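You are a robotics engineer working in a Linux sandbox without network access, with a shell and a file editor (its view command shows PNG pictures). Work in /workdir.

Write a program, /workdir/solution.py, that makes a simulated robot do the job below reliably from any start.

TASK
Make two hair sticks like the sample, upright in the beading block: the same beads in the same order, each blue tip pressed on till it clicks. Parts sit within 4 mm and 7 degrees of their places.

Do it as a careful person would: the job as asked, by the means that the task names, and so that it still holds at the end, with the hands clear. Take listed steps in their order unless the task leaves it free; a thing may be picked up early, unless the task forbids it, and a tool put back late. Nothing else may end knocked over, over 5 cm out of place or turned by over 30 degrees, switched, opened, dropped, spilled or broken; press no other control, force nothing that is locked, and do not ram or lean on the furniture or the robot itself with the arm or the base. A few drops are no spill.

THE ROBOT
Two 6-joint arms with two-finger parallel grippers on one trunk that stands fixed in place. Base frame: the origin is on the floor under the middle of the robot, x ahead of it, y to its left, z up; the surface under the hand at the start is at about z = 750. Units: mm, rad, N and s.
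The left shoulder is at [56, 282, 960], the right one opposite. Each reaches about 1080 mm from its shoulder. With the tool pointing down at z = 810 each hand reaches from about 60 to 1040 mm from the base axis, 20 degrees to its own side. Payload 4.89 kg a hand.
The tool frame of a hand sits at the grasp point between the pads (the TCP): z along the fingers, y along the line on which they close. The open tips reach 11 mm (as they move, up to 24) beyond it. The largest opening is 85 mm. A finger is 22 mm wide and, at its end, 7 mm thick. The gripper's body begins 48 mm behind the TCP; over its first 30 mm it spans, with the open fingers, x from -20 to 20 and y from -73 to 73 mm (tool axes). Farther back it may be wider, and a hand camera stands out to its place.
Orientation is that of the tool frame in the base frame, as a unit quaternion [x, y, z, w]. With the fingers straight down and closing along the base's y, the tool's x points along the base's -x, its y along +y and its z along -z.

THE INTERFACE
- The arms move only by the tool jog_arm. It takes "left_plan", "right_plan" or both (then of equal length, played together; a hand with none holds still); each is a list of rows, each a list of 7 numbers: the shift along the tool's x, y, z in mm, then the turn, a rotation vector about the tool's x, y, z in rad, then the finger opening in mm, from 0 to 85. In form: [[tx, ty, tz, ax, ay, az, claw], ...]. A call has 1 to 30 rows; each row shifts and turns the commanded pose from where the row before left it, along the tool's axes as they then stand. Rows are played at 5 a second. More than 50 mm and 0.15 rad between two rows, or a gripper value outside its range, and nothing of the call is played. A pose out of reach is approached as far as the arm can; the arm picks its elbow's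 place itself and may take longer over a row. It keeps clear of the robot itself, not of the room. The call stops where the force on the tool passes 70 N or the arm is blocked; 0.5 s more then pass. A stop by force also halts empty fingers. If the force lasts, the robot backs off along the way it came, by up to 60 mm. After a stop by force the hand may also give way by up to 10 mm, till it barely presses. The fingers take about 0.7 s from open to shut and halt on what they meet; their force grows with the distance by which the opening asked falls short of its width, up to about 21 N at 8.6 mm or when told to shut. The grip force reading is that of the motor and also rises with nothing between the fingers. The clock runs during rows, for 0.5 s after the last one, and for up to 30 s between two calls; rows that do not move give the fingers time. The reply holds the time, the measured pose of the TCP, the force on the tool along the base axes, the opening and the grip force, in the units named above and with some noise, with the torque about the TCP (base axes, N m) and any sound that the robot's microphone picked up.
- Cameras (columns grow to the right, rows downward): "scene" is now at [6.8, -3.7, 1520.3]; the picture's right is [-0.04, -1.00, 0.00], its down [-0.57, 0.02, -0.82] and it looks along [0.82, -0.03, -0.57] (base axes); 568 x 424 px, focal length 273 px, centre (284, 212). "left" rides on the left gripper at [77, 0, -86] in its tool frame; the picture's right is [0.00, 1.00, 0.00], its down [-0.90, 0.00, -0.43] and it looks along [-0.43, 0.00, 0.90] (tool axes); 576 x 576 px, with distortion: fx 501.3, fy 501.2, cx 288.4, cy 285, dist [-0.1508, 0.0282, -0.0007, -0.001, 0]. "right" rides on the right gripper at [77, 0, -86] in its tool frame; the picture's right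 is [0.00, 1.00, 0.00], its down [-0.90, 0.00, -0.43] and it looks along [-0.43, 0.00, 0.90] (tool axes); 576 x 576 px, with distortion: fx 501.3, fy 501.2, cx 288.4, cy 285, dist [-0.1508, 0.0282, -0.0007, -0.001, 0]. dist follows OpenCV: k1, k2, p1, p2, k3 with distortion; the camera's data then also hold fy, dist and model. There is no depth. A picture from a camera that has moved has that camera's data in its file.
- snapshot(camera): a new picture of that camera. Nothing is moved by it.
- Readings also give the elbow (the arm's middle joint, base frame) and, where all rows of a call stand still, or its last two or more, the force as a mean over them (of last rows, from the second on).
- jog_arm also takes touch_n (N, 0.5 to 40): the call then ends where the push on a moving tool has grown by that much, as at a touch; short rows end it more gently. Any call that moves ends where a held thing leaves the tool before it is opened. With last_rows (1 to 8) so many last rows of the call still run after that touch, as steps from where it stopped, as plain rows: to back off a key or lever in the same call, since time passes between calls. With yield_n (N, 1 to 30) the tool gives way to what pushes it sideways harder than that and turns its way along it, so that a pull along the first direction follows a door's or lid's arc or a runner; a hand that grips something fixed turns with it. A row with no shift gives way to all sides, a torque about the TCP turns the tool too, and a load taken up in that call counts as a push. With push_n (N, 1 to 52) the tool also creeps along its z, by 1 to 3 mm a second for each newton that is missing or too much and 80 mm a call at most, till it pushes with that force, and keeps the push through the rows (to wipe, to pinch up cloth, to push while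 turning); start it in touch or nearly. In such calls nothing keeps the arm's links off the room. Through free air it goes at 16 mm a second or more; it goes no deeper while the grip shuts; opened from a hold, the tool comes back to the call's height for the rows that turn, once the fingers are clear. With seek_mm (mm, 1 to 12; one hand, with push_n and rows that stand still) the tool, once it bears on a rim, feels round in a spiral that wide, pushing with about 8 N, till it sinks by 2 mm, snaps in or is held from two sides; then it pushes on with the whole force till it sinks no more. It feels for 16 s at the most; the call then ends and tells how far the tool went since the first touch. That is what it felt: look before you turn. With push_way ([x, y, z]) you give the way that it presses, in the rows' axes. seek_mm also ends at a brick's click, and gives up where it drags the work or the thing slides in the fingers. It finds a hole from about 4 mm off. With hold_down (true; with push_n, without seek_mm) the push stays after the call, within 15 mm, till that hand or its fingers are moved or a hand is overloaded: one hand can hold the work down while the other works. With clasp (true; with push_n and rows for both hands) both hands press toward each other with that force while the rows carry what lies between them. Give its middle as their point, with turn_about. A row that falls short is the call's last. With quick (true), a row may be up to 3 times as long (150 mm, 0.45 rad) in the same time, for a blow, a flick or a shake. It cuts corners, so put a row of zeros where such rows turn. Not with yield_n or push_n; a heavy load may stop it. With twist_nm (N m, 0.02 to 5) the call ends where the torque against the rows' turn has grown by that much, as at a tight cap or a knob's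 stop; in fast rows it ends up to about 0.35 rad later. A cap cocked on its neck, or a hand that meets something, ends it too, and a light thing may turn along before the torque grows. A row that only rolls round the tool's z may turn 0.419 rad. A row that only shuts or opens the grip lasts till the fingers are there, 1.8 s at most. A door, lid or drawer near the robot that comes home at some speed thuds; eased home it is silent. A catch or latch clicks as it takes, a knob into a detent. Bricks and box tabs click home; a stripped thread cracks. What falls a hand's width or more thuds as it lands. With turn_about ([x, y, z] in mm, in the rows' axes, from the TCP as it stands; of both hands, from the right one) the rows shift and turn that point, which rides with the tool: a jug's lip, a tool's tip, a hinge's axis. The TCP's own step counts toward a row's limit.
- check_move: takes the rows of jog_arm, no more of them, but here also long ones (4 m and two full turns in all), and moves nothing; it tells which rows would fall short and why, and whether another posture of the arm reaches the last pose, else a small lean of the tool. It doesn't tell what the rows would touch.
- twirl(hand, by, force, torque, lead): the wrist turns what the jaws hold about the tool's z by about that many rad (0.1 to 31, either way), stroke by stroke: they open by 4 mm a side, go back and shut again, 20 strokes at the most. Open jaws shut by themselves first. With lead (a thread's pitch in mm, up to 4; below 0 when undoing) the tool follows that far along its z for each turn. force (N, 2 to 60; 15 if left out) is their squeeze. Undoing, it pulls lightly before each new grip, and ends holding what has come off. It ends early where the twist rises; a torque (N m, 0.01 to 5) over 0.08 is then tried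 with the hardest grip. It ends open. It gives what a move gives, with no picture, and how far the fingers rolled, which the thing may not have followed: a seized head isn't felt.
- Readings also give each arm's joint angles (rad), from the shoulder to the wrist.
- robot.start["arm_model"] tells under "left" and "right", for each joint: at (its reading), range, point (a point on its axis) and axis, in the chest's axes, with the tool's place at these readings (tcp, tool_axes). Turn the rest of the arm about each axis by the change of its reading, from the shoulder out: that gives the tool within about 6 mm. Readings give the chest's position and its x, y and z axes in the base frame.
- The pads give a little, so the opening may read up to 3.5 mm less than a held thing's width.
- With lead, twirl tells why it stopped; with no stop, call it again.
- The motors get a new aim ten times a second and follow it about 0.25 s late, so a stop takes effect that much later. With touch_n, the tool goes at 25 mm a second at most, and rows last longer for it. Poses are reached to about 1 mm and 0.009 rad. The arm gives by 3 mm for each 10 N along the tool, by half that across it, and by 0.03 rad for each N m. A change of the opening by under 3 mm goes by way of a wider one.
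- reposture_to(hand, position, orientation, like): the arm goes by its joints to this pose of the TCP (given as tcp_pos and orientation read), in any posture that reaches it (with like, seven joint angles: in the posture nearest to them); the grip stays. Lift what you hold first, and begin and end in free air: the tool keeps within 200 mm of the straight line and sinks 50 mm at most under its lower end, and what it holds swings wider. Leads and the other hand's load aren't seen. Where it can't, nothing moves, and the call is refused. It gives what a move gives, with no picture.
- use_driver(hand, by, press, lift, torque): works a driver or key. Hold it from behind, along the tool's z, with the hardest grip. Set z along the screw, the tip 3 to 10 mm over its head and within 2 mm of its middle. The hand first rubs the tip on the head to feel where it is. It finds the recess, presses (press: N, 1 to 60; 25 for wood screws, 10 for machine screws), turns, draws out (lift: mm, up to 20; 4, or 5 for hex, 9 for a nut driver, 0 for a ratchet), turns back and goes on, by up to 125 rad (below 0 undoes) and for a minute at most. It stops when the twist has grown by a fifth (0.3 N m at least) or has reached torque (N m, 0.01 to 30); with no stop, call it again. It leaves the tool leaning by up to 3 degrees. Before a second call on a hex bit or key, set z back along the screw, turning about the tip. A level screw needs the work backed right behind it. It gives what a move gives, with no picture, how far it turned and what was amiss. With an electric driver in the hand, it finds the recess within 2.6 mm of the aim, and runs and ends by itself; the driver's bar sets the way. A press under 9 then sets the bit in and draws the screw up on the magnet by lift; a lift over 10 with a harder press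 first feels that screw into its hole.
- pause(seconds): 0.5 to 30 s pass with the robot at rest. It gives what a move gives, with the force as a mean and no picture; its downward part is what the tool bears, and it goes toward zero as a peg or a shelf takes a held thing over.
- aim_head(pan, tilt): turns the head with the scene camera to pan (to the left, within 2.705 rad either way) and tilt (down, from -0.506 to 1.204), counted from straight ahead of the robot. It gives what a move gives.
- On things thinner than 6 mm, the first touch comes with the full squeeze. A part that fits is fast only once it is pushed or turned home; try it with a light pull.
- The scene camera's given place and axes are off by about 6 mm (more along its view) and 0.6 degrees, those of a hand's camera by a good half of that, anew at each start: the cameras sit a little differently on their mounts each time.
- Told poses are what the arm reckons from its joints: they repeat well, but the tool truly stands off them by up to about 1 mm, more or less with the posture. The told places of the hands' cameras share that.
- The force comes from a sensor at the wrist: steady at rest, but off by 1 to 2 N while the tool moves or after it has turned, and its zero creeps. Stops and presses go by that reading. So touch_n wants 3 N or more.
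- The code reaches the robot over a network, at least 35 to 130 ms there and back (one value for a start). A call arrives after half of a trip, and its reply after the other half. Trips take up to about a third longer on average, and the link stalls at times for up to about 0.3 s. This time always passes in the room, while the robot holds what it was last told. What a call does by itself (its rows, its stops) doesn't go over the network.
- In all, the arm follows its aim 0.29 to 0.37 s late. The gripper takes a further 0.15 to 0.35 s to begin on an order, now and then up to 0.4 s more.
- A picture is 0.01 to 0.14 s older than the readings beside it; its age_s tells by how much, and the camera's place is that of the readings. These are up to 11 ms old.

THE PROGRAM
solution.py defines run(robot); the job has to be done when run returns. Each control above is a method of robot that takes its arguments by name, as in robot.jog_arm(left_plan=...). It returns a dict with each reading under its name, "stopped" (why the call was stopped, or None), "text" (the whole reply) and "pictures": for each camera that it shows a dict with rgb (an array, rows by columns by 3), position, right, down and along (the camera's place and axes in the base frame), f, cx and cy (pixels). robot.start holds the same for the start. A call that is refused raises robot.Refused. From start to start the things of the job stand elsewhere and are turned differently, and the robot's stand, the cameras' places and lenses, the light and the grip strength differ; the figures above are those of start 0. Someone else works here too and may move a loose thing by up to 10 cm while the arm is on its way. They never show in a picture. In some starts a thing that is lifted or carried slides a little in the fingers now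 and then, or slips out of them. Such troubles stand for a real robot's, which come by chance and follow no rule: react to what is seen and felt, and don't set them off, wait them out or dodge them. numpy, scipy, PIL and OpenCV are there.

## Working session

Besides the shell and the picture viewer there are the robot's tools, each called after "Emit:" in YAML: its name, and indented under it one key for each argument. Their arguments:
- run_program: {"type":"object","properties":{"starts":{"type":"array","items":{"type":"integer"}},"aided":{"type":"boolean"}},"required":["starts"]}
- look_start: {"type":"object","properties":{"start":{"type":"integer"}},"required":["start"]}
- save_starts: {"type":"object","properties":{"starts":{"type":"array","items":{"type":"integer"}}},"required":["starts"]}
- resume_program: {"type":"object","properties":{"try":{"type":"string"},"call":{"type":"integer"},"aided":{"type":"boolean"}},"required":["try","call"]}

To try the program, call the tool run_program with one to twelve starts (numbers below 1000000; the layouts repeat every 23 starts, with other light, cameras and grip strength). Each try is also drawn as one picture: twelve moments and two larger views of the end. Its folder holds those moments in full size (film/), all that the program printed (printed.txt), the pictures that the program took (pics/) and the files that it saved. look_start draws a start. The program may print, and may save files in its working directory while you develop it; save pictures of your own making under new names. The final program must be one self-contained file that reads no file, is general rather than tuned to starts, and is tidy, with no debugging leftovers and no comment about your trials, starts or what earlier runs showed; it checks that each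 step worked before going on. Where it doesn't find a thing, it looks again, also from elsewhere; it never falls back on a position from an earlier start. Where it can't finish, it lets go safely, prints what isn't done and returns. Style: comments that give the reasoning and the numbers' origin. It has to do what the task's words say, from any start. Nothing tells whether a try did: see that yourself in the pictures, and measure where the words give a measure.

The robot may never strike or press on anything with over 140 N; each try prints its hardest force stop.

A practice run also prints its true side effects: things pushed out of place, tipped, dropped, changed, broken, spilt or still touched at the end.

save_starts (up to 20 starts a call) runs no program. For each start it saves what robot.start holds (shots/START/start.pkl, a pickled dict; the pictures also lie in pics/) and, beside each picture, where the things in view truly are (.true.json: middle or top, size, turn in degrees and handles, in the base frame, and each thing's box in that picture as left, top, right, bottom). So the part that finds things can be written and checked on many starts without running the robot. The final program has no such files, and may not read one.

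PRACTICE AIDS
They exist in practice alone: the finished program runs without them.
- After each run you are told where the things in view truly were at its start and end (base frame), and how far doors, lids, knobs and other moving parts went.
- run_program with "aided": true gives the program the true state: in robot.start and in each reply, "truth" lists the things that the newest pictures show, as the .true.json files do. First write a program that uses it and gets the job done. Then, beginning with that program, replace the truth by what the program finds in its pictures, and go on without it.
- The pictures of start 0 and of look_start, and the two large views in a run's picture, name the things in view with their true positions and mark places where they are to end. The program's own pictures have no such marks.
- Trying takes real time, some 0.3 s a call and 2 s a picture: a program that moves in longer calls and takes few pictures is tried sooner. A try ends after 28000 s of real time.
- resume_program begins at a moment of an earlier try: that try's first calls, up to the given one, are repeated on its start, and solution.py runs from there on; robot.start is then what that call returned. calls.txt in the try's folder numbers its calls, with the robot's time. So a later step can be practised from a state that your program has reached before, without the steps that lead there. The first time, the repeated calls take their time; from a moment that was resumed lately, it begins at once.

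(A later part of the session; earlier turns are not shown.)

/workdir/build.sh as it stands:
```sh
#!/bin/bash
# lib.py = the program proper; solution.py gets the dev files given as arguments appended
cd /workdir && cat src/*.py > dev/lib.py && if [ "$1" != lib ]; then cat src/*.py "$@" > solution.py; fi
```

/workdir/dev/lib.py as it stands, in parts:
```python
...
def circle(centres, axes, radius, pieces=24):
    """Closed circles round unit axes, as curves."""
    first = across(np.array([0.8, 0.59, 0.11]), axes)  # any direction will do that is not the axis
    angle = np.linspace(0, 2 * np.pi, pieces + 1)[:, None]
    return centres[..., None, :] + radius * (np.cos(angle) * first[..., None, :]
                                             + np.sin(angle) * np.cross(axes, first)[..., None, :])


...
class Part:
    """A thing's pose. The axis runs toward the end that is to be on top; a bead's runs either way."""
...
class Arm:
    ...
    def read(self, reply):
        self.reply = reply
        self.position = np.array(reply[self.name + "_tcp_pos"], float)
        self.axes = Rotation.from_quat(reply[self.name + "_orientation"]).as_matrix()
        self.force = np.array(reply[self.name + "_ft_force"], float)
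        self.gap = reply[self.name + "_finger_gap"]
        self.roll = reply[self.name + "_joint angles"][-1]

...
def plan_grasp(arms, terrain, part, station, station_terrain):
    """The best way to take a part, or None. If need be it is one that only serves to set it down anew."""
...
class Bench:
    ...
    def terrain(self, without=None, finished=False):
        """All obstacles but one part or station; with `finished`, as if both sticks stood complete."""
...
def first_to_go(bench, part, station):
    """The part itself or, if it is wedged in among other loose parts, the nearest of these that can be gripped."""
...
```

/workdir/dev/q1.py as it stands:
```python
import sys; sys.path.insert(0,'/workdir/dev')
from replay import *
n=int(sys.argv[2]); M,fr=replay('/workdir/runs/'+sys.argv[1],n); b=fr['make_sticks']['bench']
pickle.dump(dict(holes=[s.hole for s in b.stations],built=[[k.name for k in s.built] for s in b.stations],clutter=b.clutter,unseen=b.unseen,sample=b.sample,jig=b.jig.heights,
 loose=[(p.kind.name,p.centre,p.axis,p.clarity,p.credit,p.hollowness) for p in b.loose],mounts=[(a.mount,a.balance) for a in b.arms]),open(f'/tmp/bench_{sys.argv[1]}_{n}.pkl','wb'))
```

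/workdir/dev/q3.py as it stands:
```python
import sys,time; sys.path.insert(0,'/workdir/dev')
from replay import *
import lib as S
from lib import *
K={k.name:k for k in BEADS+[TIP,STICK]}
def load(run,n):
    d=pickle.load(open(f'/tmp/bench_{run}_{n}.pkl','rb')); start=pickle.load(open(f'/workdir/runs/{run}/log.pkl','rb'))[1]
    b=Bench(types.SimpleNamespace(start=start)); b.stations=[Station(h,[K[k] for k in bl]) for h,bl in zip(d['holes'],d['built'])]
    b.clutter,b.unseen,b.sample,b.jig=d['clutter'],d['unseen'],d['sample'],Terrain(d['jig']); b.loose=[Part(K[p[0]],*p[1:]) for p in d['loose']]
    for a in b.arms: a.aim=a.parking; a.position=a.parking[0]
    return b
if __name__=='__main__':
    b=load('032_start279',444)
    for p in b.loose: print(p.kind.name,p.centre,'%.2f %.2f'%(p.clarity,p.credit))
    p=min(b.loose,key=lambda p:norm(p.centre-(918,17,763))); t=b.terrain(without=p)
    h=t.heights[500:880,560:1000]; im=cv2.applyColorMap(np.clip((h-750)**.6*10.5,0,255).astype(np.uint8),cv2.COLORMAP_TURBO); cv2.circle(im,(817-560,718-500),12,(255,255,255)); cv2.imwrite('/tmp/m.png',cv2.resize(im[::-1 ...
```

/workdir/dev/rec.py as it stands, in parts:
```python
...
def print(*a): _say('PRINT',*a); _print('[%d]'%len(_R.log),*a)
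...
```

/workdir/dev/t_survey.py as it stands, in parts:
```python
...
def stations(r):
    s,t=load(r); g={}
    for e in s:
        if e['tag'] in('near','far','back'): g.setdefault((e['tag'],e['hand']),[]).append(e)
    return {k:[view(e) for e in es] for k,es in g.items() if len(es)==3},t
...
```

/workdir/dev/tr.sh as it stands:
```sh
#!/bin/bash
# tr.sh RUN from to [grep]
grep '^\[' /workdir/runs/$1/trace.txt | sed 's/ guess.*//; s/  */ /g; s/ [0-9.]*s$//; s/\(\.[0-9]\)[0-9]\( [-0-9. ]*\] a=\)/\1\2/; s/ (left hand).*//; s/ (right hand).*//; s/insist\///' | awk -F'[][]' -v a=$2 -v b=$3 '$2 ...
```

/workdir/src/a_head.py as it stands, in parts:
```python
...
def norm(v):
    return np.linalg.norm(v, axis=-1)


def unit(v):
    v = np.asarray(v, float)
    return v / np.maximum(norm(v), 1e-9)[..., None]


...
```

```bash
cd /workdir && grep -n "no room\|SETBACK\|Trying" runs/032_start279/trace.txt | cut -c1-160 | head -50; cat dev/rec.py | head -80; cat dev/state.py | head -40
```

```text
78:[215] PRINT Trying again: the red bead is no longer where it was.
116:[297] line_up SETBACK the right arm did not arrive: stopped in row 19 (right hand): the held thing left the tool; the commanded pose is now the measured one
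117:[297] PRINT Trying again: the right arm did not arrive: stopped in row 19 (right hand): the held thing left the tool; the commanded pose is now the measured
125:[320] line_up SETBACK the right arm did not arrive: stopped in row 15 (right hand): the held thing left the tool; the commanded pose is now the measured one
126:[320] PRINT Trying again: the right arm did not arrive: stopped in row 15 (right hand): the held thing left the tool; the commanded pose is now the measured
129:[334] PRINT Trying again: there is no room to grip the green bead at [ 824. -167.  767.].
132:[340] PRINT Trying again: there is no room to grip the green bead at [ 823. -167.  767.].
135:[346] PRINT Trying again: there is no room to grip the green bead at [ 824. -167.  767.].
138:[352] PRINT Trying again: there is no room to grip the green bead at [ 824. -167.  767.].
141:[358] PRINT Trying again: there is no room to grip the green bead at [ 824. -167.  767.].
144:[364] PRINT Trying again: there is no room to grip the green bead at [ 824. -167.  767.].
147:[370] PRINT Trying again: there is no room to grip the green bead at [ 824. -167.  767.].
172:[427] line_up SETBACK the right arm did not arrive: stopped in row 14 (right hand): the held thing left the tool; the commanded pose is now the measured one
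173:[427] PRINT Trying again: the right arm did not arrive: stopped in row 14 (right hand): the held thing left the tool; the commanded pose is now the measured
176:[443] PRINT Trying again: there is no room to grip the white bead at [918.  16. 763.].
180:[457] PRINT Trying again: there is no room to grip the white bead at [918.  17. 763.].
183:[463] PRINT Trying again: there is no room to grip the white bead at [918.  17. 763.].
186:[469] PRINT Trying again: there is no room to grip the white bead at [918.  16. 763.].
189:[475] PRINT Trying again: there is no room to grip the white bead at [918.  16. 763.].
192:[481] PRINT Trying again: there is no room to grip the white bead at [918.  16. 763.].
195:[487] PRINT Trying again: there is no room to grip the white bead at [918.  16. 763.].
198:[493] PRINT Trying again: there is no room to grip the white bead at [918.  16. 763.].
201:[500] PRINT Not done: the right hair stick: there is no room to grip the green bead at [ 824. -167.  767.].
202:[500] PRINT Not done: the left hair stick: there is no room to grip the white bead at [918.  16. 763.].


# ---- development recorder and tracer (not part of the final program)
import pickle as _pickle, time as _time, traceback as _tb, sys as _sys
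np.set_printoptions(precision=2,suppress=True,linewidth=200)
_T=[]
def _say(*a): _T.append('[%d] '%len(_R.log)+' '.join(str(x) for x in a))
_N={'red bead':'barrel bead','white bead':'disc bead','green bead':'round bead','yellow bead':'small bead','blue tip':'pointed tip','stick':'hair stick'}
def _err(x):
    e=next((e for e in _R.log[::-1] if e[0]=='snapshot'),None)
    if not e or not e[3].get('truth'): return ''
    t=e[3]['truth']; t=t.get('things',[]) if isinstance(t,dict) else t; c,a=x.centre,x.axis
    if norm(c)<200: arm=[m for m in _ARMS if m.name==e[2]['camera']][0]; c,a=arm.position+arm.axes@c,arm.axes@a
    t=[y for y in t if y['name']==_N.get(x.kind.name) and 'centre' in y]
    if not t: return ''
    y=min(t,key=lambda y:norm(c-y['centre'])); return f" ERR={(c-y['centre']).round(1)} tilt {np.degrees(np.arccos(np.clip(a[2],-1,1))):.0f}/{y.get('tilt')}"
_ARMS=[]; _ai=Arm.__init__
def _ai2(s,*a): _ai(s,*a); _ARMS.append(s)
Arm.__init__=_ai2
def _f(x):
    if isinstance(x,Part): return f'{x.kind.name} c={x.centre} a={x.axis} cl={x.clarity:.2f} cr={x.credit:.2f}'+_err(x)
    if isinstance(x,Grasp): return f'{x.arm.name} p={x.position} z={x.axes[:,2]} y={x.axes[:,1]} open={x.opening} final={x.final} held={x.held.centre} {x.held.axis}'
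    if isinstance(x,Delivery): return f'z={x.axes[:,2]} depth={x.depth:.0f}'
    if isinstance(x,Kind): return x.name
    if isinstance(x,(tuple,list)): return '('+'; '.join(_f(y) for y in x)+')'
    return f'{x:.2f}' if isinstance(x,float) else str(x)
def _trace(owner,name,extra=None):
    f=owner[name] if isinstance(owner,dict) else getattr(owner,name)
    def g(*a,**k):
        t=_time.process_time()
        try: r=f(*a,**k)
        except Setback as e: _say(name,'SETBACK',e); raise
        _say(name,_f(r),extra(*a) if extra else '','%.1fs'%(_time.process_time()-t)); return r
    if isinstance(owner,dict): owner[name]=g
    else: setattr(owner,name,g)
for _n in 'plan_grasp fit_held fit_pin sight_mouth read_stick solve_mount set_down line_up fit_upright_tip has_arrived slide_in press_home refind'.split(): _trace(globals(),_n)
_trace(globals(),'lower',lambda a,*r:f'F={a.force} stopped={a.reply["stopped"]}')
_p0=take_hold
def take_hold(*a):
    g=_p0(*a); _say('pick',f'gap={g.arm.gap} held={g.arm.held.centre}'); return g
_print=print
def print(*a): _say('PRINT',*a); _print('[%d]'%len(_R.log),*a)
_trace(Bench,'examine',lambda b,g:'guess '+_f(g))
_trace(Bench,'survey',lambda b:'\n   '+'\n   '.join(_f(p) for p in b.loose))
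_pg=plan_grasp; _dumps=[]
def plan_grasp(arms,terrain,part,station,st):
    g=_pg(arms,terrain,part,station,st)
    if (g is None or not g.final) and len(_dumps)<8:
        _dumps.append(1); np.savez_compressed('plan%d.npz'%len(_R.log),h=terrain.heights,sh=st.heights,kind=part.kind.name,c=part.centre,a=part.axis,hole=station.hole,built=[k.name for k in station.built])
    return g
class Rec:
    def __init__(s,robot):
        s._r=robot; s.start=robot.start; s.Refused=robot.Refused; s.log=[]
    def __getattr__(s,n):
        f=getattr(s._r,n)
        def g(**k):
            d=f(**k); fr=_sys._getframe(1); st=[]
            while fr and fr.f_code.co_name!='run': st.append(fr.f_code.co_name); fr=fr.f_back
            s.log.append((n,'/'.join(x for x in st[::-1] if x!='g'),k,{a:b if a!='pictures' else {c:{u:v for u,v in p.items() if u!='rgb'} for c,p in b.items()} for a,b in d.items()}))
            if d.get('stopped') and 'touch' not in d['stopped']: _say('STOPPED',s.log[-1][1],d['stopped'])
            if 'heard' in d.get('text',''): _say('HEARD',s.log[-1][1],[l for l in d['text'].splitlines() if 'heard' in l])
            return d
        return g
_run=run
def run(robot):
    global _R
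    _R=robot=Rec(robot); t=_time.process_time(); w=_time.strftime('%H:%M')
    try: _run(robot)
    except BaseException: print(_tb.format_exc()[-1500:])
    finally:
        print('calls',len(robot.log),'cpu %.0f'%(_time.process_time()-t),w,_time.strftime('%H:%M'))
        open('trace.txt','w').write('\n'.join(_T)+'\n')
        _pickle.dump((robot.log,{a:b for a,b in robot.start.items() if a!='pictures'},{a.name:(a.mount,a.balance) for a in _ARMS}),open('log.pkl','wb'))
# state.py RUN N : replay to call N and store the bench in /tmp/st_RUN_N.pkl ; load(run,n) gives it back with the current lib
import sys,pickle,os
sys.path.insert(0,'/workdir/dev'); sys.path.insert(0,'/workdir')
def load(run,n):
    import lib
    return pickle.load(open(f'/tmp/st_{run}_{n}.pkl','rb'))
if __name__=='__main__':
    from replay import replay
    M,fr=replay('/workdir/runs/'+sys.argv[1],int(sys.argv[2])); b=fr['run'].get('bench') or fr['insist']['bench']
    for a in b.arms: a.robot=None; a.reply=None
    pickle.dump(b,open(f'/tmp/st_{sys.argv[1]}_{sys.argv[2]}.pkl','wb'))
```

```bash
cd /workdir && (timeout 560 python3 dev/q1.py 032_start279 335 2>&1 | tail -3); ls /tmp/bench_*; cat src/b_hand.py
```

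```text
[320] Trying again: the right arm did not arrive: stopped in row 15 (right hand): the held thing left the tool; the commanded pose is now the measured one.
[334] Trying again: there is no room to grip the green bead at [ 824. -167.  767.].
[335] calls 335 cpu 181 19:59 20:01
/tmp/bench_032_start279_335.pkl
/tmp/bench_032_start279_444.pkl
# ---------------------------------------------------------------------------
# The hand's shape, in the tool frame
# ---------------------------------------------------------------------------
OPEN = 85.0
SLACK = 12.0  # how much wider than a part the fingers open round it
PAD_HALF_WIDTH = 11.0
CAMERA_PLACE = np.array([77.0, 0.0, -86.0])
CAMERA_AXES = unit([[0, 1, 0], [-0.902, 0, -0.431], [-0.431, 0, 0.902]])  # right, down, along


def finger_reach(gap):
    """How far the fingers end beyond the TCP: 11 open, 24 shut, on a 57.5 mm link."""
    return np.sqrt(57.5 ** 2 - (gap / 2 - 5.7) ** 2) - 33.0


def hand_boxes(gap):
    """Boxes (x, y and z range) round the fingertips, and round the rest of the hand."""
    end, inner = finger_reach(gap), gap / 2

    def pair(half_width, thickness, start, stop):
        return [((-half_width, half_width), (side * inner, side * (inner + thickness)),
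                 (end - start, end - stop)) for side in (1, -1)]

    tips = pair(PAD_HALF_WIDTH, 7.5, 38, 0) + pair(8, 14, 38, 5)  # pads, their backing
    wide = 62 + 0.14 * gap  # across the knuckles
    rest = pair(20, 16, 62, 37)  # inner links
    rest += pair(14, min(37, wide - inner), 52, 40) + pair(14, min(46, wide - inner), 68, 52)  # outer links
    rest += [((-14, 14), (-wide, wide), (-80, end - 68)),  # knuckles
             ((-20, 20), (-44, 44), (-80, end - 62)),  # palm
             ((-55, 42), (-44, 44), (-150, -80)),  # motor housing
             ((40, 98), (-16, 16), (-125, -80)),  # camera on its bracket
             ((-48, 48), (-48, 48), (-290, -150))]  # last wrist link
    return tips, rest


def box_points(boxes, spacing):
    """Points on the faces of boxes."""
    clouds = []
    for box in boxes:
        points = np.stack(grid(*[np.linspace(a, b, int(abs(b - a) / spacing) + 2) for a, b in box]), -1)
        clouds.append(points[np.isclose(points[:, :, None], box).any((1, 2))])
    return np.concatenate(clouds)


def hand_points(*gaps, fingertips=True):
    """Points all over the hand, with the fingers at each of some gaps."""
    boxes = [hand_boxes(gap) for gap in gaps]
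    clouds = [box_points(rest, 16) for _, rest in boxes] + [box_points(tips, 10) for tips, _ in boxes if fingertips]
    return np.unique(np.concatenate(clouds), axis=0)


def placed(points, position, axes):
    """Tool-frame points in the base frame, for one pose or a stack of poses."""
    return position[..., None, :] + points @ np.swapaxes(axes, -1, -2)
```

```bash
cd /workdir && cat src/g_arm.py
```

```text
# ---------------------------------------------------------------------------
# The arms
# ---------------------------------------------------------------------------
# Link lengths, from robot.start["arm_model"].
UPPER_ARM, FOREARM, WRIST_OFFSET, WRIST_LINK, HAND_LENGTH = 425.0, 392.0, 134.0, 100.0, 242.0
STRETCH_LIMIT = UPPER_ARM + FOREARM - 8  # leaves the elbow bent by 16 degrees
ROLL_LIMIT = 3.0  # the last joint ends at 3.054
ROW_SHIFT, ROW_TURN = 30.0, 0.13  # a row may shift by 50 and turn by 0.15
CARRY_SHIFT = 10.0  # 50 mm/s: a round thing that is dropped keeps the hand's speed, and the table has no rim


@dataclass
class Posture:
    """How an arm stands for a stack of tool poses."""
    reachable: np.ndarray
    stretch: np.ndarray  # distance from the shoulder to the first wrist joint
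    roll: np.ndarray  # angle of the last joint
    balls: np.ndarray  # centres of balls that enclose the arm, from the fingers to the elbow

    # The forearm's housing reaches some 85 mm past the first wrist joint.
    RADII = np.array([55, 80, 30, 60, 65, 65, 90, 65, 65, 65, 80])
    BEYOND_HAND = slice(5, 9)


class Arm:
    """One arm with its hand and camera."""

    def __init__(self, robot, name):
        self.robot, self.name = robot, name
        self.side = 1 if name == "left" else -1
        self.shoulder = np.add(robot.start["chest position"], robot.start["arm_model"][name]["point"][0])
        self.other = None
        self.mount = np.zeros(6)  # see View.set_mount
        self.balance = np.ones(3)  # gains that take out the camera's colour cast
        self.held = None  # the Part in the fingers, in the tool frame
        self.read(robot.start)
        self.aim = self.position, self.axes  # rows count from the commanded pose
        self.claw = min(self.gap, OPEN)

    def read(self, reply):
        self.reply = reply
        self.position = np.array(reply[self.name + "_tcp_pos"], float)
        self.axes = Rotation.from_quat(reply[self.name + "_orientation"]).as_matrix()
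        self.force = np.array(reply[self.name + "_ft_force"], float)
        self.gap = reply[self.name + "_finger_gap"]
        self.roll = reply[self.name + "_joint angles"][-1]

    @property
    def shut(self):
        """Whether the fingers have closed on nothing; even the 5 mm pin keeps them farther apart."""
        return self.gap < 1.4

    def look(self):
        picture = self.robot.snapshot(camera=self.name)["pictures"][self.name]
        return View(picture, self)

    # Kinematics and clearance, for stacks of poses.

    def wrist(self, positions, pointing):
        """The wrist's centre, the normal of the arm's plane and the wrist link's direction."""
        centre = positions - HAND_LENGTH * pointing
        out = centre - self.shoulder
        aside = np.arcsin(np.minimum(WRIST_OFFSET / norm(out[..., :2]), 1))
        normal = heading(np.arctan2(out[..., 1], out[..., 0]) + self.side * aside + np.pi / 2)
        return centre, normal, np.cross(across(pointing, normal), normal)

    def posture(self, positions, axes):
        x, z = axes[..., 0], axes[..., 2]
        centre, normal, link = self.wrist(positions, z)
        inner = centre - WRIST_LINK * link
        outer = inner + self.side * WRIST_OFFSET * normal
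        stretch = norm(outer - self.shoulder)
        line = unit(outer - self.shoulder)
        along = (stretch ** 2 + UPPER_ARM ** 2 - FOREARM ** 2) / (2 * stretch)
        rise = np.sqrt(np.maximum(UPPER_ARM ** 2 - along ** 2, 0))
        elbow = self.shoulder + along[..., None] * line + rise[..., None] * across(UP, line)
        roll = np.arctan2(self.side * dot(np.cross(link, x), z), -dot(link, x))
        # The wrist is singular where the tool points along the plane's normal.
        reachable = ((stretch < STRETCH_LIMIT) & (stretch > 220) & (abs(roll) < ROLL_LIMIT)
                     & (abs(dot(z, normal)) < np.cos(20 * DEG)))
        balls = [positions - 15 * z, positions - 70 * z, positions + 82 * x - 97 * z, positions - 160 * z,
                 centre, inner] + [outer + t * (elbow - outer) for t in (0, 0.25, 0.5, 0.75, 1)]
        return Posture(reachable, stretch, roll, np.stack(balls, -2))

    def rolled(self, positions, pointing, roll):
        """The tool axes that go with a direction of the fingers and an angle of the last joint."""
        link = self.wrist(positions, pointing)[2]
        roll = np.asarray(roll)[..., None]
        x = self.side * np.sin(roll) * np.cross(pointing, link) - np.cos(roll) * link
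        return np.stack([x, np.cross(pointing, x), pointing], -1)

    def can_stand(self, terrain, positions, axes, hand, margin, alone=True):
        """Which poses the arm reaches with `margin` mm to spare; if `alone`, once the other has parked."""
        posture = self.posture(positions, axes)
        others = self.other.posture(*(self.other.parking if alone else self.other.aim)).balls
        apart = norm(posture.balls[:, :, None] - others) - Posture.RADII[:, None] - Posture.RADII
        good = posture.reachable & (apart.min((1, 2)) > margin)
        dip, round_about = grid(np.array([25, 50, 70, 88]) * DEG, np.arange(0, 360, 24) * DEG)
        underside = heading(round_about) * np.cos(dip)[:, None] - UP * np.sin(dip)[:, None]
        links = Posture.BEYOND_HAND
        for some in np.array_split(np.flatnonzero(good), good.sum() // 300 + 1):  # bounds the memory
            arm = posture.balls[some, links, None] + Posture.RADII[links, None, None] * underside
            room = np.minimum(terrain.headroom(placed(hand, positions[some], axes[some]), margin).min(1),
                              terrain.headroom(arm, 12).min((1, 2)))
            good[some] = room > margin / 2
        return good

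    # Moving.

    def play(self, poses, **options):
        """Move through poses, one to a row. Returns why the arm stopped early, or None."""
        for first in range(0, len(poses), 30):
            rows = []
            position, axes = self.aim
            for to_position, to_axes in poses[first:first + 30]:
                row = [*(axes.T @ (to_position - position)), *rotvec(axes.T @ to_axes), self.claw]
                rows.append([float(value) for value in row])
                position, axes = to_position, to_axes
            try:
                self.read(self.robot.jog_arm(**{self.name + "_plan": rows}, **options))
            except self.robot.Refused as refusal:
                raise Setback(f"a move was refused: {refusal}") from refusal
            if self.reply["stopped"]:
                self.aim = self.position, self.axes
                return self.reply["stopped"]
            self.aim = position, axes
        return None

    def line(self, position, axes=None, step=20.0, **options):
        """Move straight to a pose, `step` mm to a row. Returns as play does."""
        start, start_axes = self.aim
        swing = np.zeros(3) if axes is None else rotvec(start_axes.T @ axes)
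        rows = int(max(norm(position - start) / step, norm(swing) / ROW_TURN)) + 1
        return self.play([(start + (position - start) * t, start_axes @ turn(swing * t))
                          for t in np.arange(1, rows + 1) / rows], **options)

    def settle(self, rows=1):
        """Stand still, so that the lagging arm arrives and a picture fits its readings."""
        self.play([self.aim] * rows)

    def set_claw(self, opening):
        self.claw = float(opening)
        self.settle(2)

    def sweep(self, corners, shift_step, turn_step):
        """Poses, a step apart, along straight legs between corners (position, finger direction, roll).

        The last joint's angle is interpolated rather than the orientation, so
        the wrist takes the way round that stays within its range. Each leg
        ends with a still row, or the lagging arm would cut the corner.
        """
        legs = []
        for (p0, z0, roll0), (p1, z1, roll1) in zip(corners, corners[1:]):
            # Moving sideways swings the arm, and the tool with it: 1 rad in 350 mm at the most.
            swing = abs(roll1 - roll0) + 1.3 * np.arccos(np.clip(z0 @ z1, -1, 1)) + norm(p1 - p0) / 350
            rows = int(max(norm(p1 - p0) / shift_step, swing / turn_step)) + 1
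            t = np.minimum(np.arange(1, rows + 2) / rows, 1)[:, None]
            positions = p0 + (p1 - p0) * t
            legs.append((positions, self.rolled(positions, unit(z0 + (z1 - z0) * t),
                                                roll0 + (roll1 - roll0) * t[:, 0])))
        return np.concatenate([p for p, _ in legs]), np.concatenate([a for _, a in legs])

    def ways(self, ends):
        """Ways between two corners: straight, or over the top at some level."""
        ways = [ends]
        levels = np.arange(min(p[2] for p, _, _ in ends), 1100, 45)
        for level, back, back_at_end, rise in itertools.product(levels, (0, 70, 160), (0, 70, 160), (0, 1)):
            # Drawing back toward the shoulder gains reach, and room to turn the hand in.
            sides = []
            for (p, z, roll), pull in zip(ends, (back, back_at_end)):
                high = at_height(p, max(level, p[2]))
                sides.append([(high if rise else p, z, roll),
                              (high + pull * across(self.shoulder - p, UP), z, roll)])
            ways.append([ends[0], *sides[0], *sides[1][::-1], ends[1]])
        return [[b for a, b in zip([None] + way, way) if a is None or norm(b[0] - a[0]) > 0 or b[1] is not a[1]]
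                for way in ways]

    @staticmethod
    def detours(ends):
        """Ways that swerve and tilt the hand at random, for ends that are hemmed in at the edge of the reach."""
        dice = np.random.default_rng(0)
        return [[ends[0], *[(at_height(p + dice.normal(0, 40, 3), max(level, p[2])),
                             unit(z + dice.normal(0, 0.25, 3)), roll) for p, z, roll in ends], ends[1]]
                for level in dice.uniform(BLOCK_Z + 60, 1100, 600)]

    @property
    def bulk(self):
        """Points on the hand and on what it holds."""
        return np.concatenate([hand_points(self.gap)] + ([self.held.surface[::5]] if self.held else []))

    def get_clear(self, terrain):
        """Rise out of a tight spot. At the edge of the reach, draw back along the fingers instead."""
        position, axes = self.aim
        poses = []
        while len(poses) < 12 and not self.can_stand(terrain, position[None], axes[None], self.bulk, 4)[0]:
            steps = position + 12 * np.array([UP, -axes[:, 2], -across(axes[:, 2], UP)])
            reachable = self.posture(steps, np.array([axes] * 3)).reachable
            if not reachable.any():
                break
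            position = steps[np.argmax(reachable)]
            poses.append((position, axes))
        self.play(poses)

    def is_free(self, terrain, corners, hand, margins):
        """Whether a way is free. Its ends may lie close to things; the margins grow away from them."""
        positions, turns = self.sweep(corners, ROW_SHIFT / 3, ROW_TURN / 3)
        if not self.posture(positions, turns).reachable.all():
            return False
        distances, plumb = [], []
        for position, axes in (self.aim, (positions[-1], turns[-1])):
            way, swing = positions - position, abs(turns - axes).max((1, 2))
            distances.append(norm(way) + 100 * swing)
            plumb.append((norm(way[:, :2]) < 0.5) & (way[:, 2] > 0) & (swing < 0.01))
        zones = np.where(np.any(plumb, 0), -1, np.digitize(np.min(distances, 0), (20, 60)))
        return all(self.can_stand(terrain, positions[zones == zone][::stride], turns[zones == zone][::stride],
                                  hand, margin, alone=False).all()
                   for stride in (5, 1) for zone, margin in enumerate(margins))

    def find_way(self, terrain, position, axes):
        """The corners of a short free way to a pose, a roomy one if there is one."""
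        ends = [(p, a[:, 2], float(self.posture(p, a).roll)) for p, a in (self.aim, (position, axes))]
        hand = self.bulk
        for ways, margins in itertools.product((self.ways, self.detours), ((3, 12, 24), (1, 6, 8))):
            for way in sorted(ways(ends), key=lambda way: sum(norm(b[0] - a[0]) for a, b in zip(way, way[1:]))):
                if self.is_free(terrain, way, hand, margins):
                    return way
        raise Setback(f"the {self.name} arm has no free way to {position.round()}")

    def travel(self, terrain, position, axes, claw=None):
        """Go to a pose through free air. To keep the hand slim on the way, the fingers close first or open last."""
        self.get_clear(terrain)
        if claw is not None and claw < self.claw:
            self.set_claw(claw)
        corners = self.find_way(terrain, position, axes)
        stopped = self.play(list(zip(*self.sweep(corners, CARRY_SHIFT if self.held else ROW_SHIFT, ROW_TURN))))
        if stopped or norm(self.position - position) > 7:
            self.aim = self.position, self.axes
            raise Setback(f"the {self.name} arm did not arrive: {stopped or 'it fell short'}")
        # Each arrival scatters by half a mm. Following a third of it removes only the lasting part.
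        self.aim = position + (self.position - position) / 3, axes @ turn(rotvec(axes.T @ self.axes) / 3)
        if claw is not None and claw > self.claw:
            self.set_claw(claw)

    @property
    def parking(self):
        """A pose in front of the shoulder, high above the table and out of the other arm's way."""
        position = self.shoulder + (400, 0, 130)
        return position, self.rolled(position, unit([0.3, 0, -1]), np.clip(self.roll, -2.8, 2.8))

    @property
    def parked(self):
        return norm(self.position - self.parking[0]) < 8

    def outlooks(self, terrain, target, distance, axes, spread=0.0):
        """Of a stack of tool axes, those with which the camera can face a target, and the tool's positions.

        With a spread each has three positions, that far round the line of sight.
        """
        ring = heading(np.array([30, 150, 270]) * DEG) * spread if spread else np.zeros((1, 3))
        positions = placed(-CAMERA_PLACE - (distance * UP - ring) @ CAMERA_AXES, target, axes)
        for k in range(len(ring)):
            good = self.can_stand(terrain, positions[:, k], axes, hand_points(OPEN, 25), 14)
            positions, axes = positions[good], axes[good]
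        return positions, axes

    def viewpoint(self, terrain, target, distance, spread, wanted=-UP):
        """Where best to take three pictures of a target, looking along `wanted`: (cost, positions, axes)."""
        facing, lean = grid(np.arange(0, 360, 10) * DEG, np.arange(-54, 67, 8) * DEG)
        positions, axes = self.outlooks(terrain, target, distance, tool_axes(heading(facing), lean), spread)
        if not len(axes):
            return np.inf, None, None
        blocked = terrain.hides(target, positions + (axes @ CAMERA_PLACE)[:, None], 28, 12).sum(1)
        cost = (4 * np.arccos(np.clip(axes @ CAMERA_AXES[2] @ wanted, -1, 1)) ** 2 + blocked
                + self.effort(positions[:, 0], axes))
        best = np.argmin(cost)
        return cost[best], positions[best], axes[best]

    def effort(self, positions, axes):
        """A small cost for poses that need a long roll of the wrist, or lie near the joints' limits."""
        posture = self.posture(positions, axes)
        return (0.1 * abs(posture.roll - self.roll) + np.maximum(abs(posture.roll) - 2.6, 0)
                + np.maximum(posture.stretch - 740, 0) / 120)
```

```bash
cd /workdir && cat > /tmp/t1.py <<'EOF'
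import sys; sys.path.insert(0,'/workdir/dev')
from q3 import *
b=load('032_start279',335)
for p in b.loose: print(p.kind.name,p.centre,p.axis,'%.2f %.2f'%(p.clarity,p.credit))
p=min(b.loose,key=lambda p:norm(p.centre-(824,-167,767)))
b.examine=lambda g:g
t=time.time(); f=first_to_go(b,p,b.stations[0]); print('first',f.kind.name,f.centre,time.time()-t)
t=b.terrain(without=p)
h=t.heights[500:880,480:1000]; im=cv2.applyColorMap(np.clip((h-750)**.6*10.5,0,255).astype(np.uint8),cv2.COLORMAP_TURBO); cv2.circle(im,(int(p.centre[1])+800-480,int(p.centre[0])-700),9,(255,255,255)); cv2.imwrite('/tmp/m.png',cv2.resize(im[::-1,::-1],None,fx=1.8,fy=1.8,interpolation=0))
EOF
python3 /tmp/t1.py
```

```text
white bead [ 986.83 -283.86  761.2 ] [ 0.23 -0.87  0.44] 2.51 0.90
blue tip [ 821.07 -250.82  767.58] [-0.13  0.12 -0.98] 2.40 0.71
blue tip [ 852.06 -496.32  758.33] [-0.07 -0.6  -0.79] 1.86 0.30
red bead [1009.72  143.28  760.14] [0.25 0.57 0.79] 1.51 0.27
white bead [1165.24   -3.86  761.04] [0.51 0.71 0.49] 1.87 0.52
white bead [944.41 165.34 767.31] [-0.08  0.78  0.63] 1.34 0.43
blue tip [726.81 120.93 768.3 ] [0.1  0.13 0.99] 2.67 0.72
white bead [ 896.46 -231.37  763.61] [-0.04 -0.06  1.  ] 3.78 0.71
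white bead [1013.56  176.76  763.14] [0.51 0.03 0.86] 1.16 0.26
yellow bead [ 893.23 -268.54  764.23] [ 0.04 -0.    1.  ] 3.83 0.70
yellow bead [ 829.2  -182.3   764.21] [0.04 0.01 1.  ] 4.13 0.68
red bead [ 805.95 -159.05  765.14] [ 0.02 -0.    1.  ] 3.72 0.89
first yellow bead [ 829.2  -182.3   764.21] 2.6793267726898193
```

View /tmp/m.png

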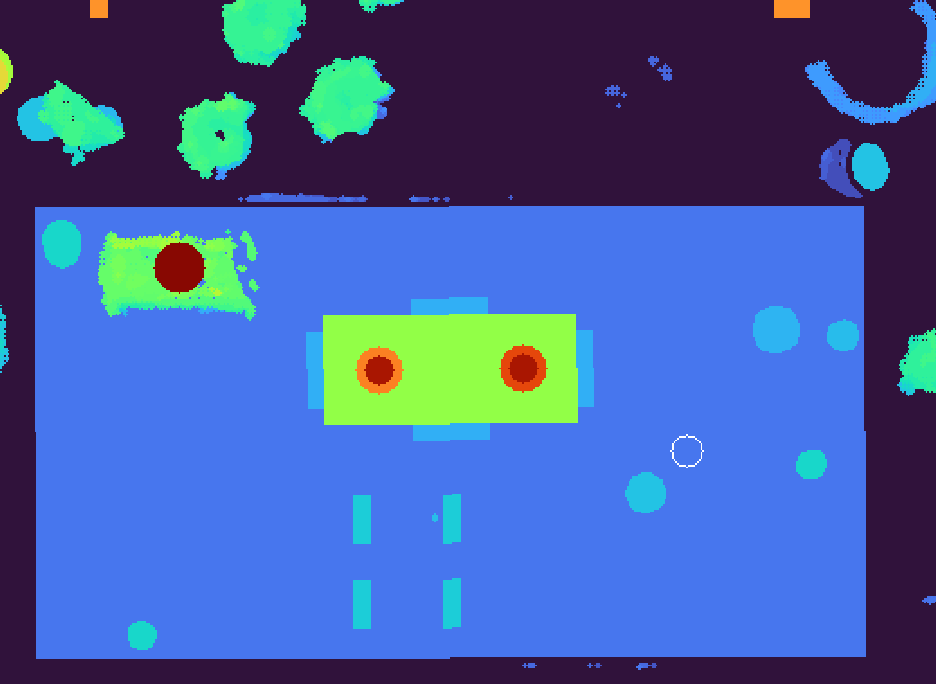

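```bash
cd /workdir && W=220 dev/tr.sh 032_start279 286 340 | cut -c1-230; cat > /tmp/t1.py <<'EOF'
import sys; sys.path.insert(0,'/workdir/dev')
from q3 import *
b=load('032_start279',335)
m=re.search(r'\[334\] examine green bead c=\[([^\]]*)\] a=\[([^\]]*)\]',open('/workdir/runs/032_start279/trace.txt').read())
p=Part(K['green bead'],np.array(m[1].split(),float),unit(np.array(m[2].split(),float)),3,0.21); b.loose.append(p)
b.examine=lambda g:g
t=time.time(); f=first_to_go(b,p,b.stations[0]); print('first',f.kind.name,f.centre,time.time()-t)
b.loose.remove(f)
t=time.time(); f=first_to_go(b,p,b.stations[0]); print('first',f.kind.name,f.centre,time.time()-t)
print(plan_grasp(b.arms,b.terrain(without=p),p,b.stations[0],b.terrain(without=b.stations[0])))
EOF
python3 /tmp/t1.py
```

```text
[288] examine green bead c=[ 944.7 -248.48 765.5 ] a=[0. 0. 1.] cl=2.12 cr=0.80 ERR=[-0.3 0.5 0.5] tilt 0/0
[288] plan_grasp right p=[ 940.04 -254.36 784.88] z=[ 0.38 0.48 -0.79] y=[ 0.78 -0.62 0. ] open=30.0 final=True held=[-6. 0. 19.91] [ 0.62 0. -0.79]
[291] refind green bead c=[ 944.6 -249.28 765.5 ] a=[0. 0. 1.] cl=2.53 cr=0.82 ERR=[-0.3 -0.3 0.5] tilt 0/0
[294] pick gap=17.7 held=[-6.52 0. 19.8 ]
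[296] fit_held green bead c=[-5.8 0.22 19.8 ] a=[ 0.62 -0.01 -0.79] cl=4.70 cr=0.00 ERR=[-0.2 0.2 -0.4] tilt 0/0
[297] STOPPED make_sticks/build_up/add/put_in_place/line_up/travel/play stopped in row 19
[297] HEARD make_sticks/build_up/add/put_in_place/line_up/travel/play ['heard: thud']
[297] line_up SETBACK the right arm did not arrive: stopped in row 19
[297] PRINT Trying again: the right arm did not arrive: stopped in row 19
[311] examine green bead c=[ 902.5 -144.9 765.5 ] a=[0. 0. 1.] cl=1.89 cr=0.80 ERR=[-0.4 0.1 0.5] tilt 0/0
[311] plan_grasp right p=[ 902.42 -152.43 784.88] z=[ 0.01 0.62 -0.79] y=[ 1. -0.02 0. ] open=30.0 final=True held=[-6. -0. 19.91] [ 0.62 0. -0.79]
[314] refind green bead c=[ 902.7 -144.72 765.5 ] a=[0. 0. 1.] cl=2.30 cr=0.78 ERR=[-0.2 0.3 0.5] tilt 0/0
[317] pick gap=17.2 held=[-5.6 0. 19.52]
[319] fit_held green bead c=[-5.6 0.19 19.24] a=[ 0.61 0. -0.79] cl=4.22 cr=0.00 ERR=[-0.2 0.1 0.2] tilt 0/0
[320] STOPPED make_sticks/build_up/add/put_in_place/line_up/travel/play stopped in row 15
[320] HEARD make_sticks/build_up/add/put_in_place/line_up/travel/play ['heard: thud']
[320] line_up SETBACK the right arm did not arrive: stopped in row 15
[320] PRINT Trying again: the right arm did not arrive: stopped in row 15
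[334] examine green bead c=[ 823.8 -166.74 767.17] a=[-0.94 -0.18 0.3 ] cl=2.52 cr=0.56 ERR=[-0.1 0.3 0.2] tilt 73/109
[334] plan_grasp None
[334] PRINT Trying again: there is no room to grip the green bead at [ 824. -167. 767.].
[340] examine green bead c=[ 823.4 -167.0 767.21] a=[-0.91 -0.22 0.34] cl=2.45 cr=0.48 ERR=[-0.6 -0.1 0.2] tilt 70/109
[340] plan_grasp None
[340] PRINT Trying again: there is no room to grip the green bead at [ 823. -167. 767.].
first yellow bead [ 829.2  -182.3   764.21] 3.494706869125366
first green bead [ 823.87 -166.74  767.17] 0.9132673740386963
Grasp(arm=<lib.Arm object at 0x7f860eaf0690>, position=array([ 826.51, -169.22,  789.82]), axes=array([[-0.96, -0.15,  0.22],
       [-0.12,  0.98,  0.16],
       [-0.24,  0.12, -0.96]]), opening=np.float64(23.0), width=np.float64(18.0), held=Part(kind=Kind(name='green bead', colour=array([ 35., 150.,  62.], dtype=float32), profile=array([[-7.5 ,  6.75],
       [-5.62,  7.73],
       [-3.75,  8.44],
       [-1.88,  8.86],
       [ 0.  ,  9.  ],
       [ 1.88,  8.86],
       [ 3.75,  8.44],
       [ 5.62,  7.73],
       [ 7.5 ,  6.75]]), bored_ends=(1, -1), dots=array([220., 220., 220.], dtype=float32), grip=0.0), centre=array([ 7.7 ,  0.  , 21.61]), axis=array([ 0.85,  0.  , -0.52]), clarity=0.0, credit=0.0, hollowness=0.0, tried=()), final=np.True_, cost=np.float64(4.058838955997857))
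```

```bash
cd /workdir && ./build.sh && awk 'length>120' solution.py && grep -n "Missing\|DeadEnd\|first_to_go\|def fetch\|MISAIM\|_pickle" solution.py; python3 -c "import solution; print('ok')"; python3 -m pyflakes solution.py 2>&1 | head; wc -l solution.py; cp solution.py /tmp/solution_033.py; sed -n '/^def add/,/^def build_up/p' solution.py
```

```text
50:class DeadEnd(Setback):
1725:        raise DeadEnd(f"no loose {kind.name} is to be seen")
1759:def first_to_go(bench, part, station):
1838:def fetch(bench, kind, station):
1843:            part = first_to_go(bench, part, station)
1999:        raise DeadEnd("the blue tip sits crooked")
2019:            if attempt == tries or isinstance(setback, DeadEnd):
ok
python3.13: No module named pyflakes
2127 solution.py
def add(bench, station, kind):
    """Get a part of a kind and put it on a station, going on from whatever an earlier try has left."""
    note_loss(bench)
    if bench.holder and (bench.holder.held.kind is not kind or bench.setbacks % 2 == 0):  # or its hold keeps failing
        set_down(bench)
    if not (station.in_doubt and has_arrived(bench, station, kind)):
        station.in_doubt = False
        if not bench.holder:
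            fetch(bench, kind, station)
        put_in_place(bench, station)
        if not has_arrived(bench, station, kind):
            raise Setback(f"the {kind.name} is not seen in its place")
    if kind is TIP:
        compare_with_sample(bench, station)
    station.built.append(kind)
    station.in_doubt = False


def build_up(bench, station, kinds):
```

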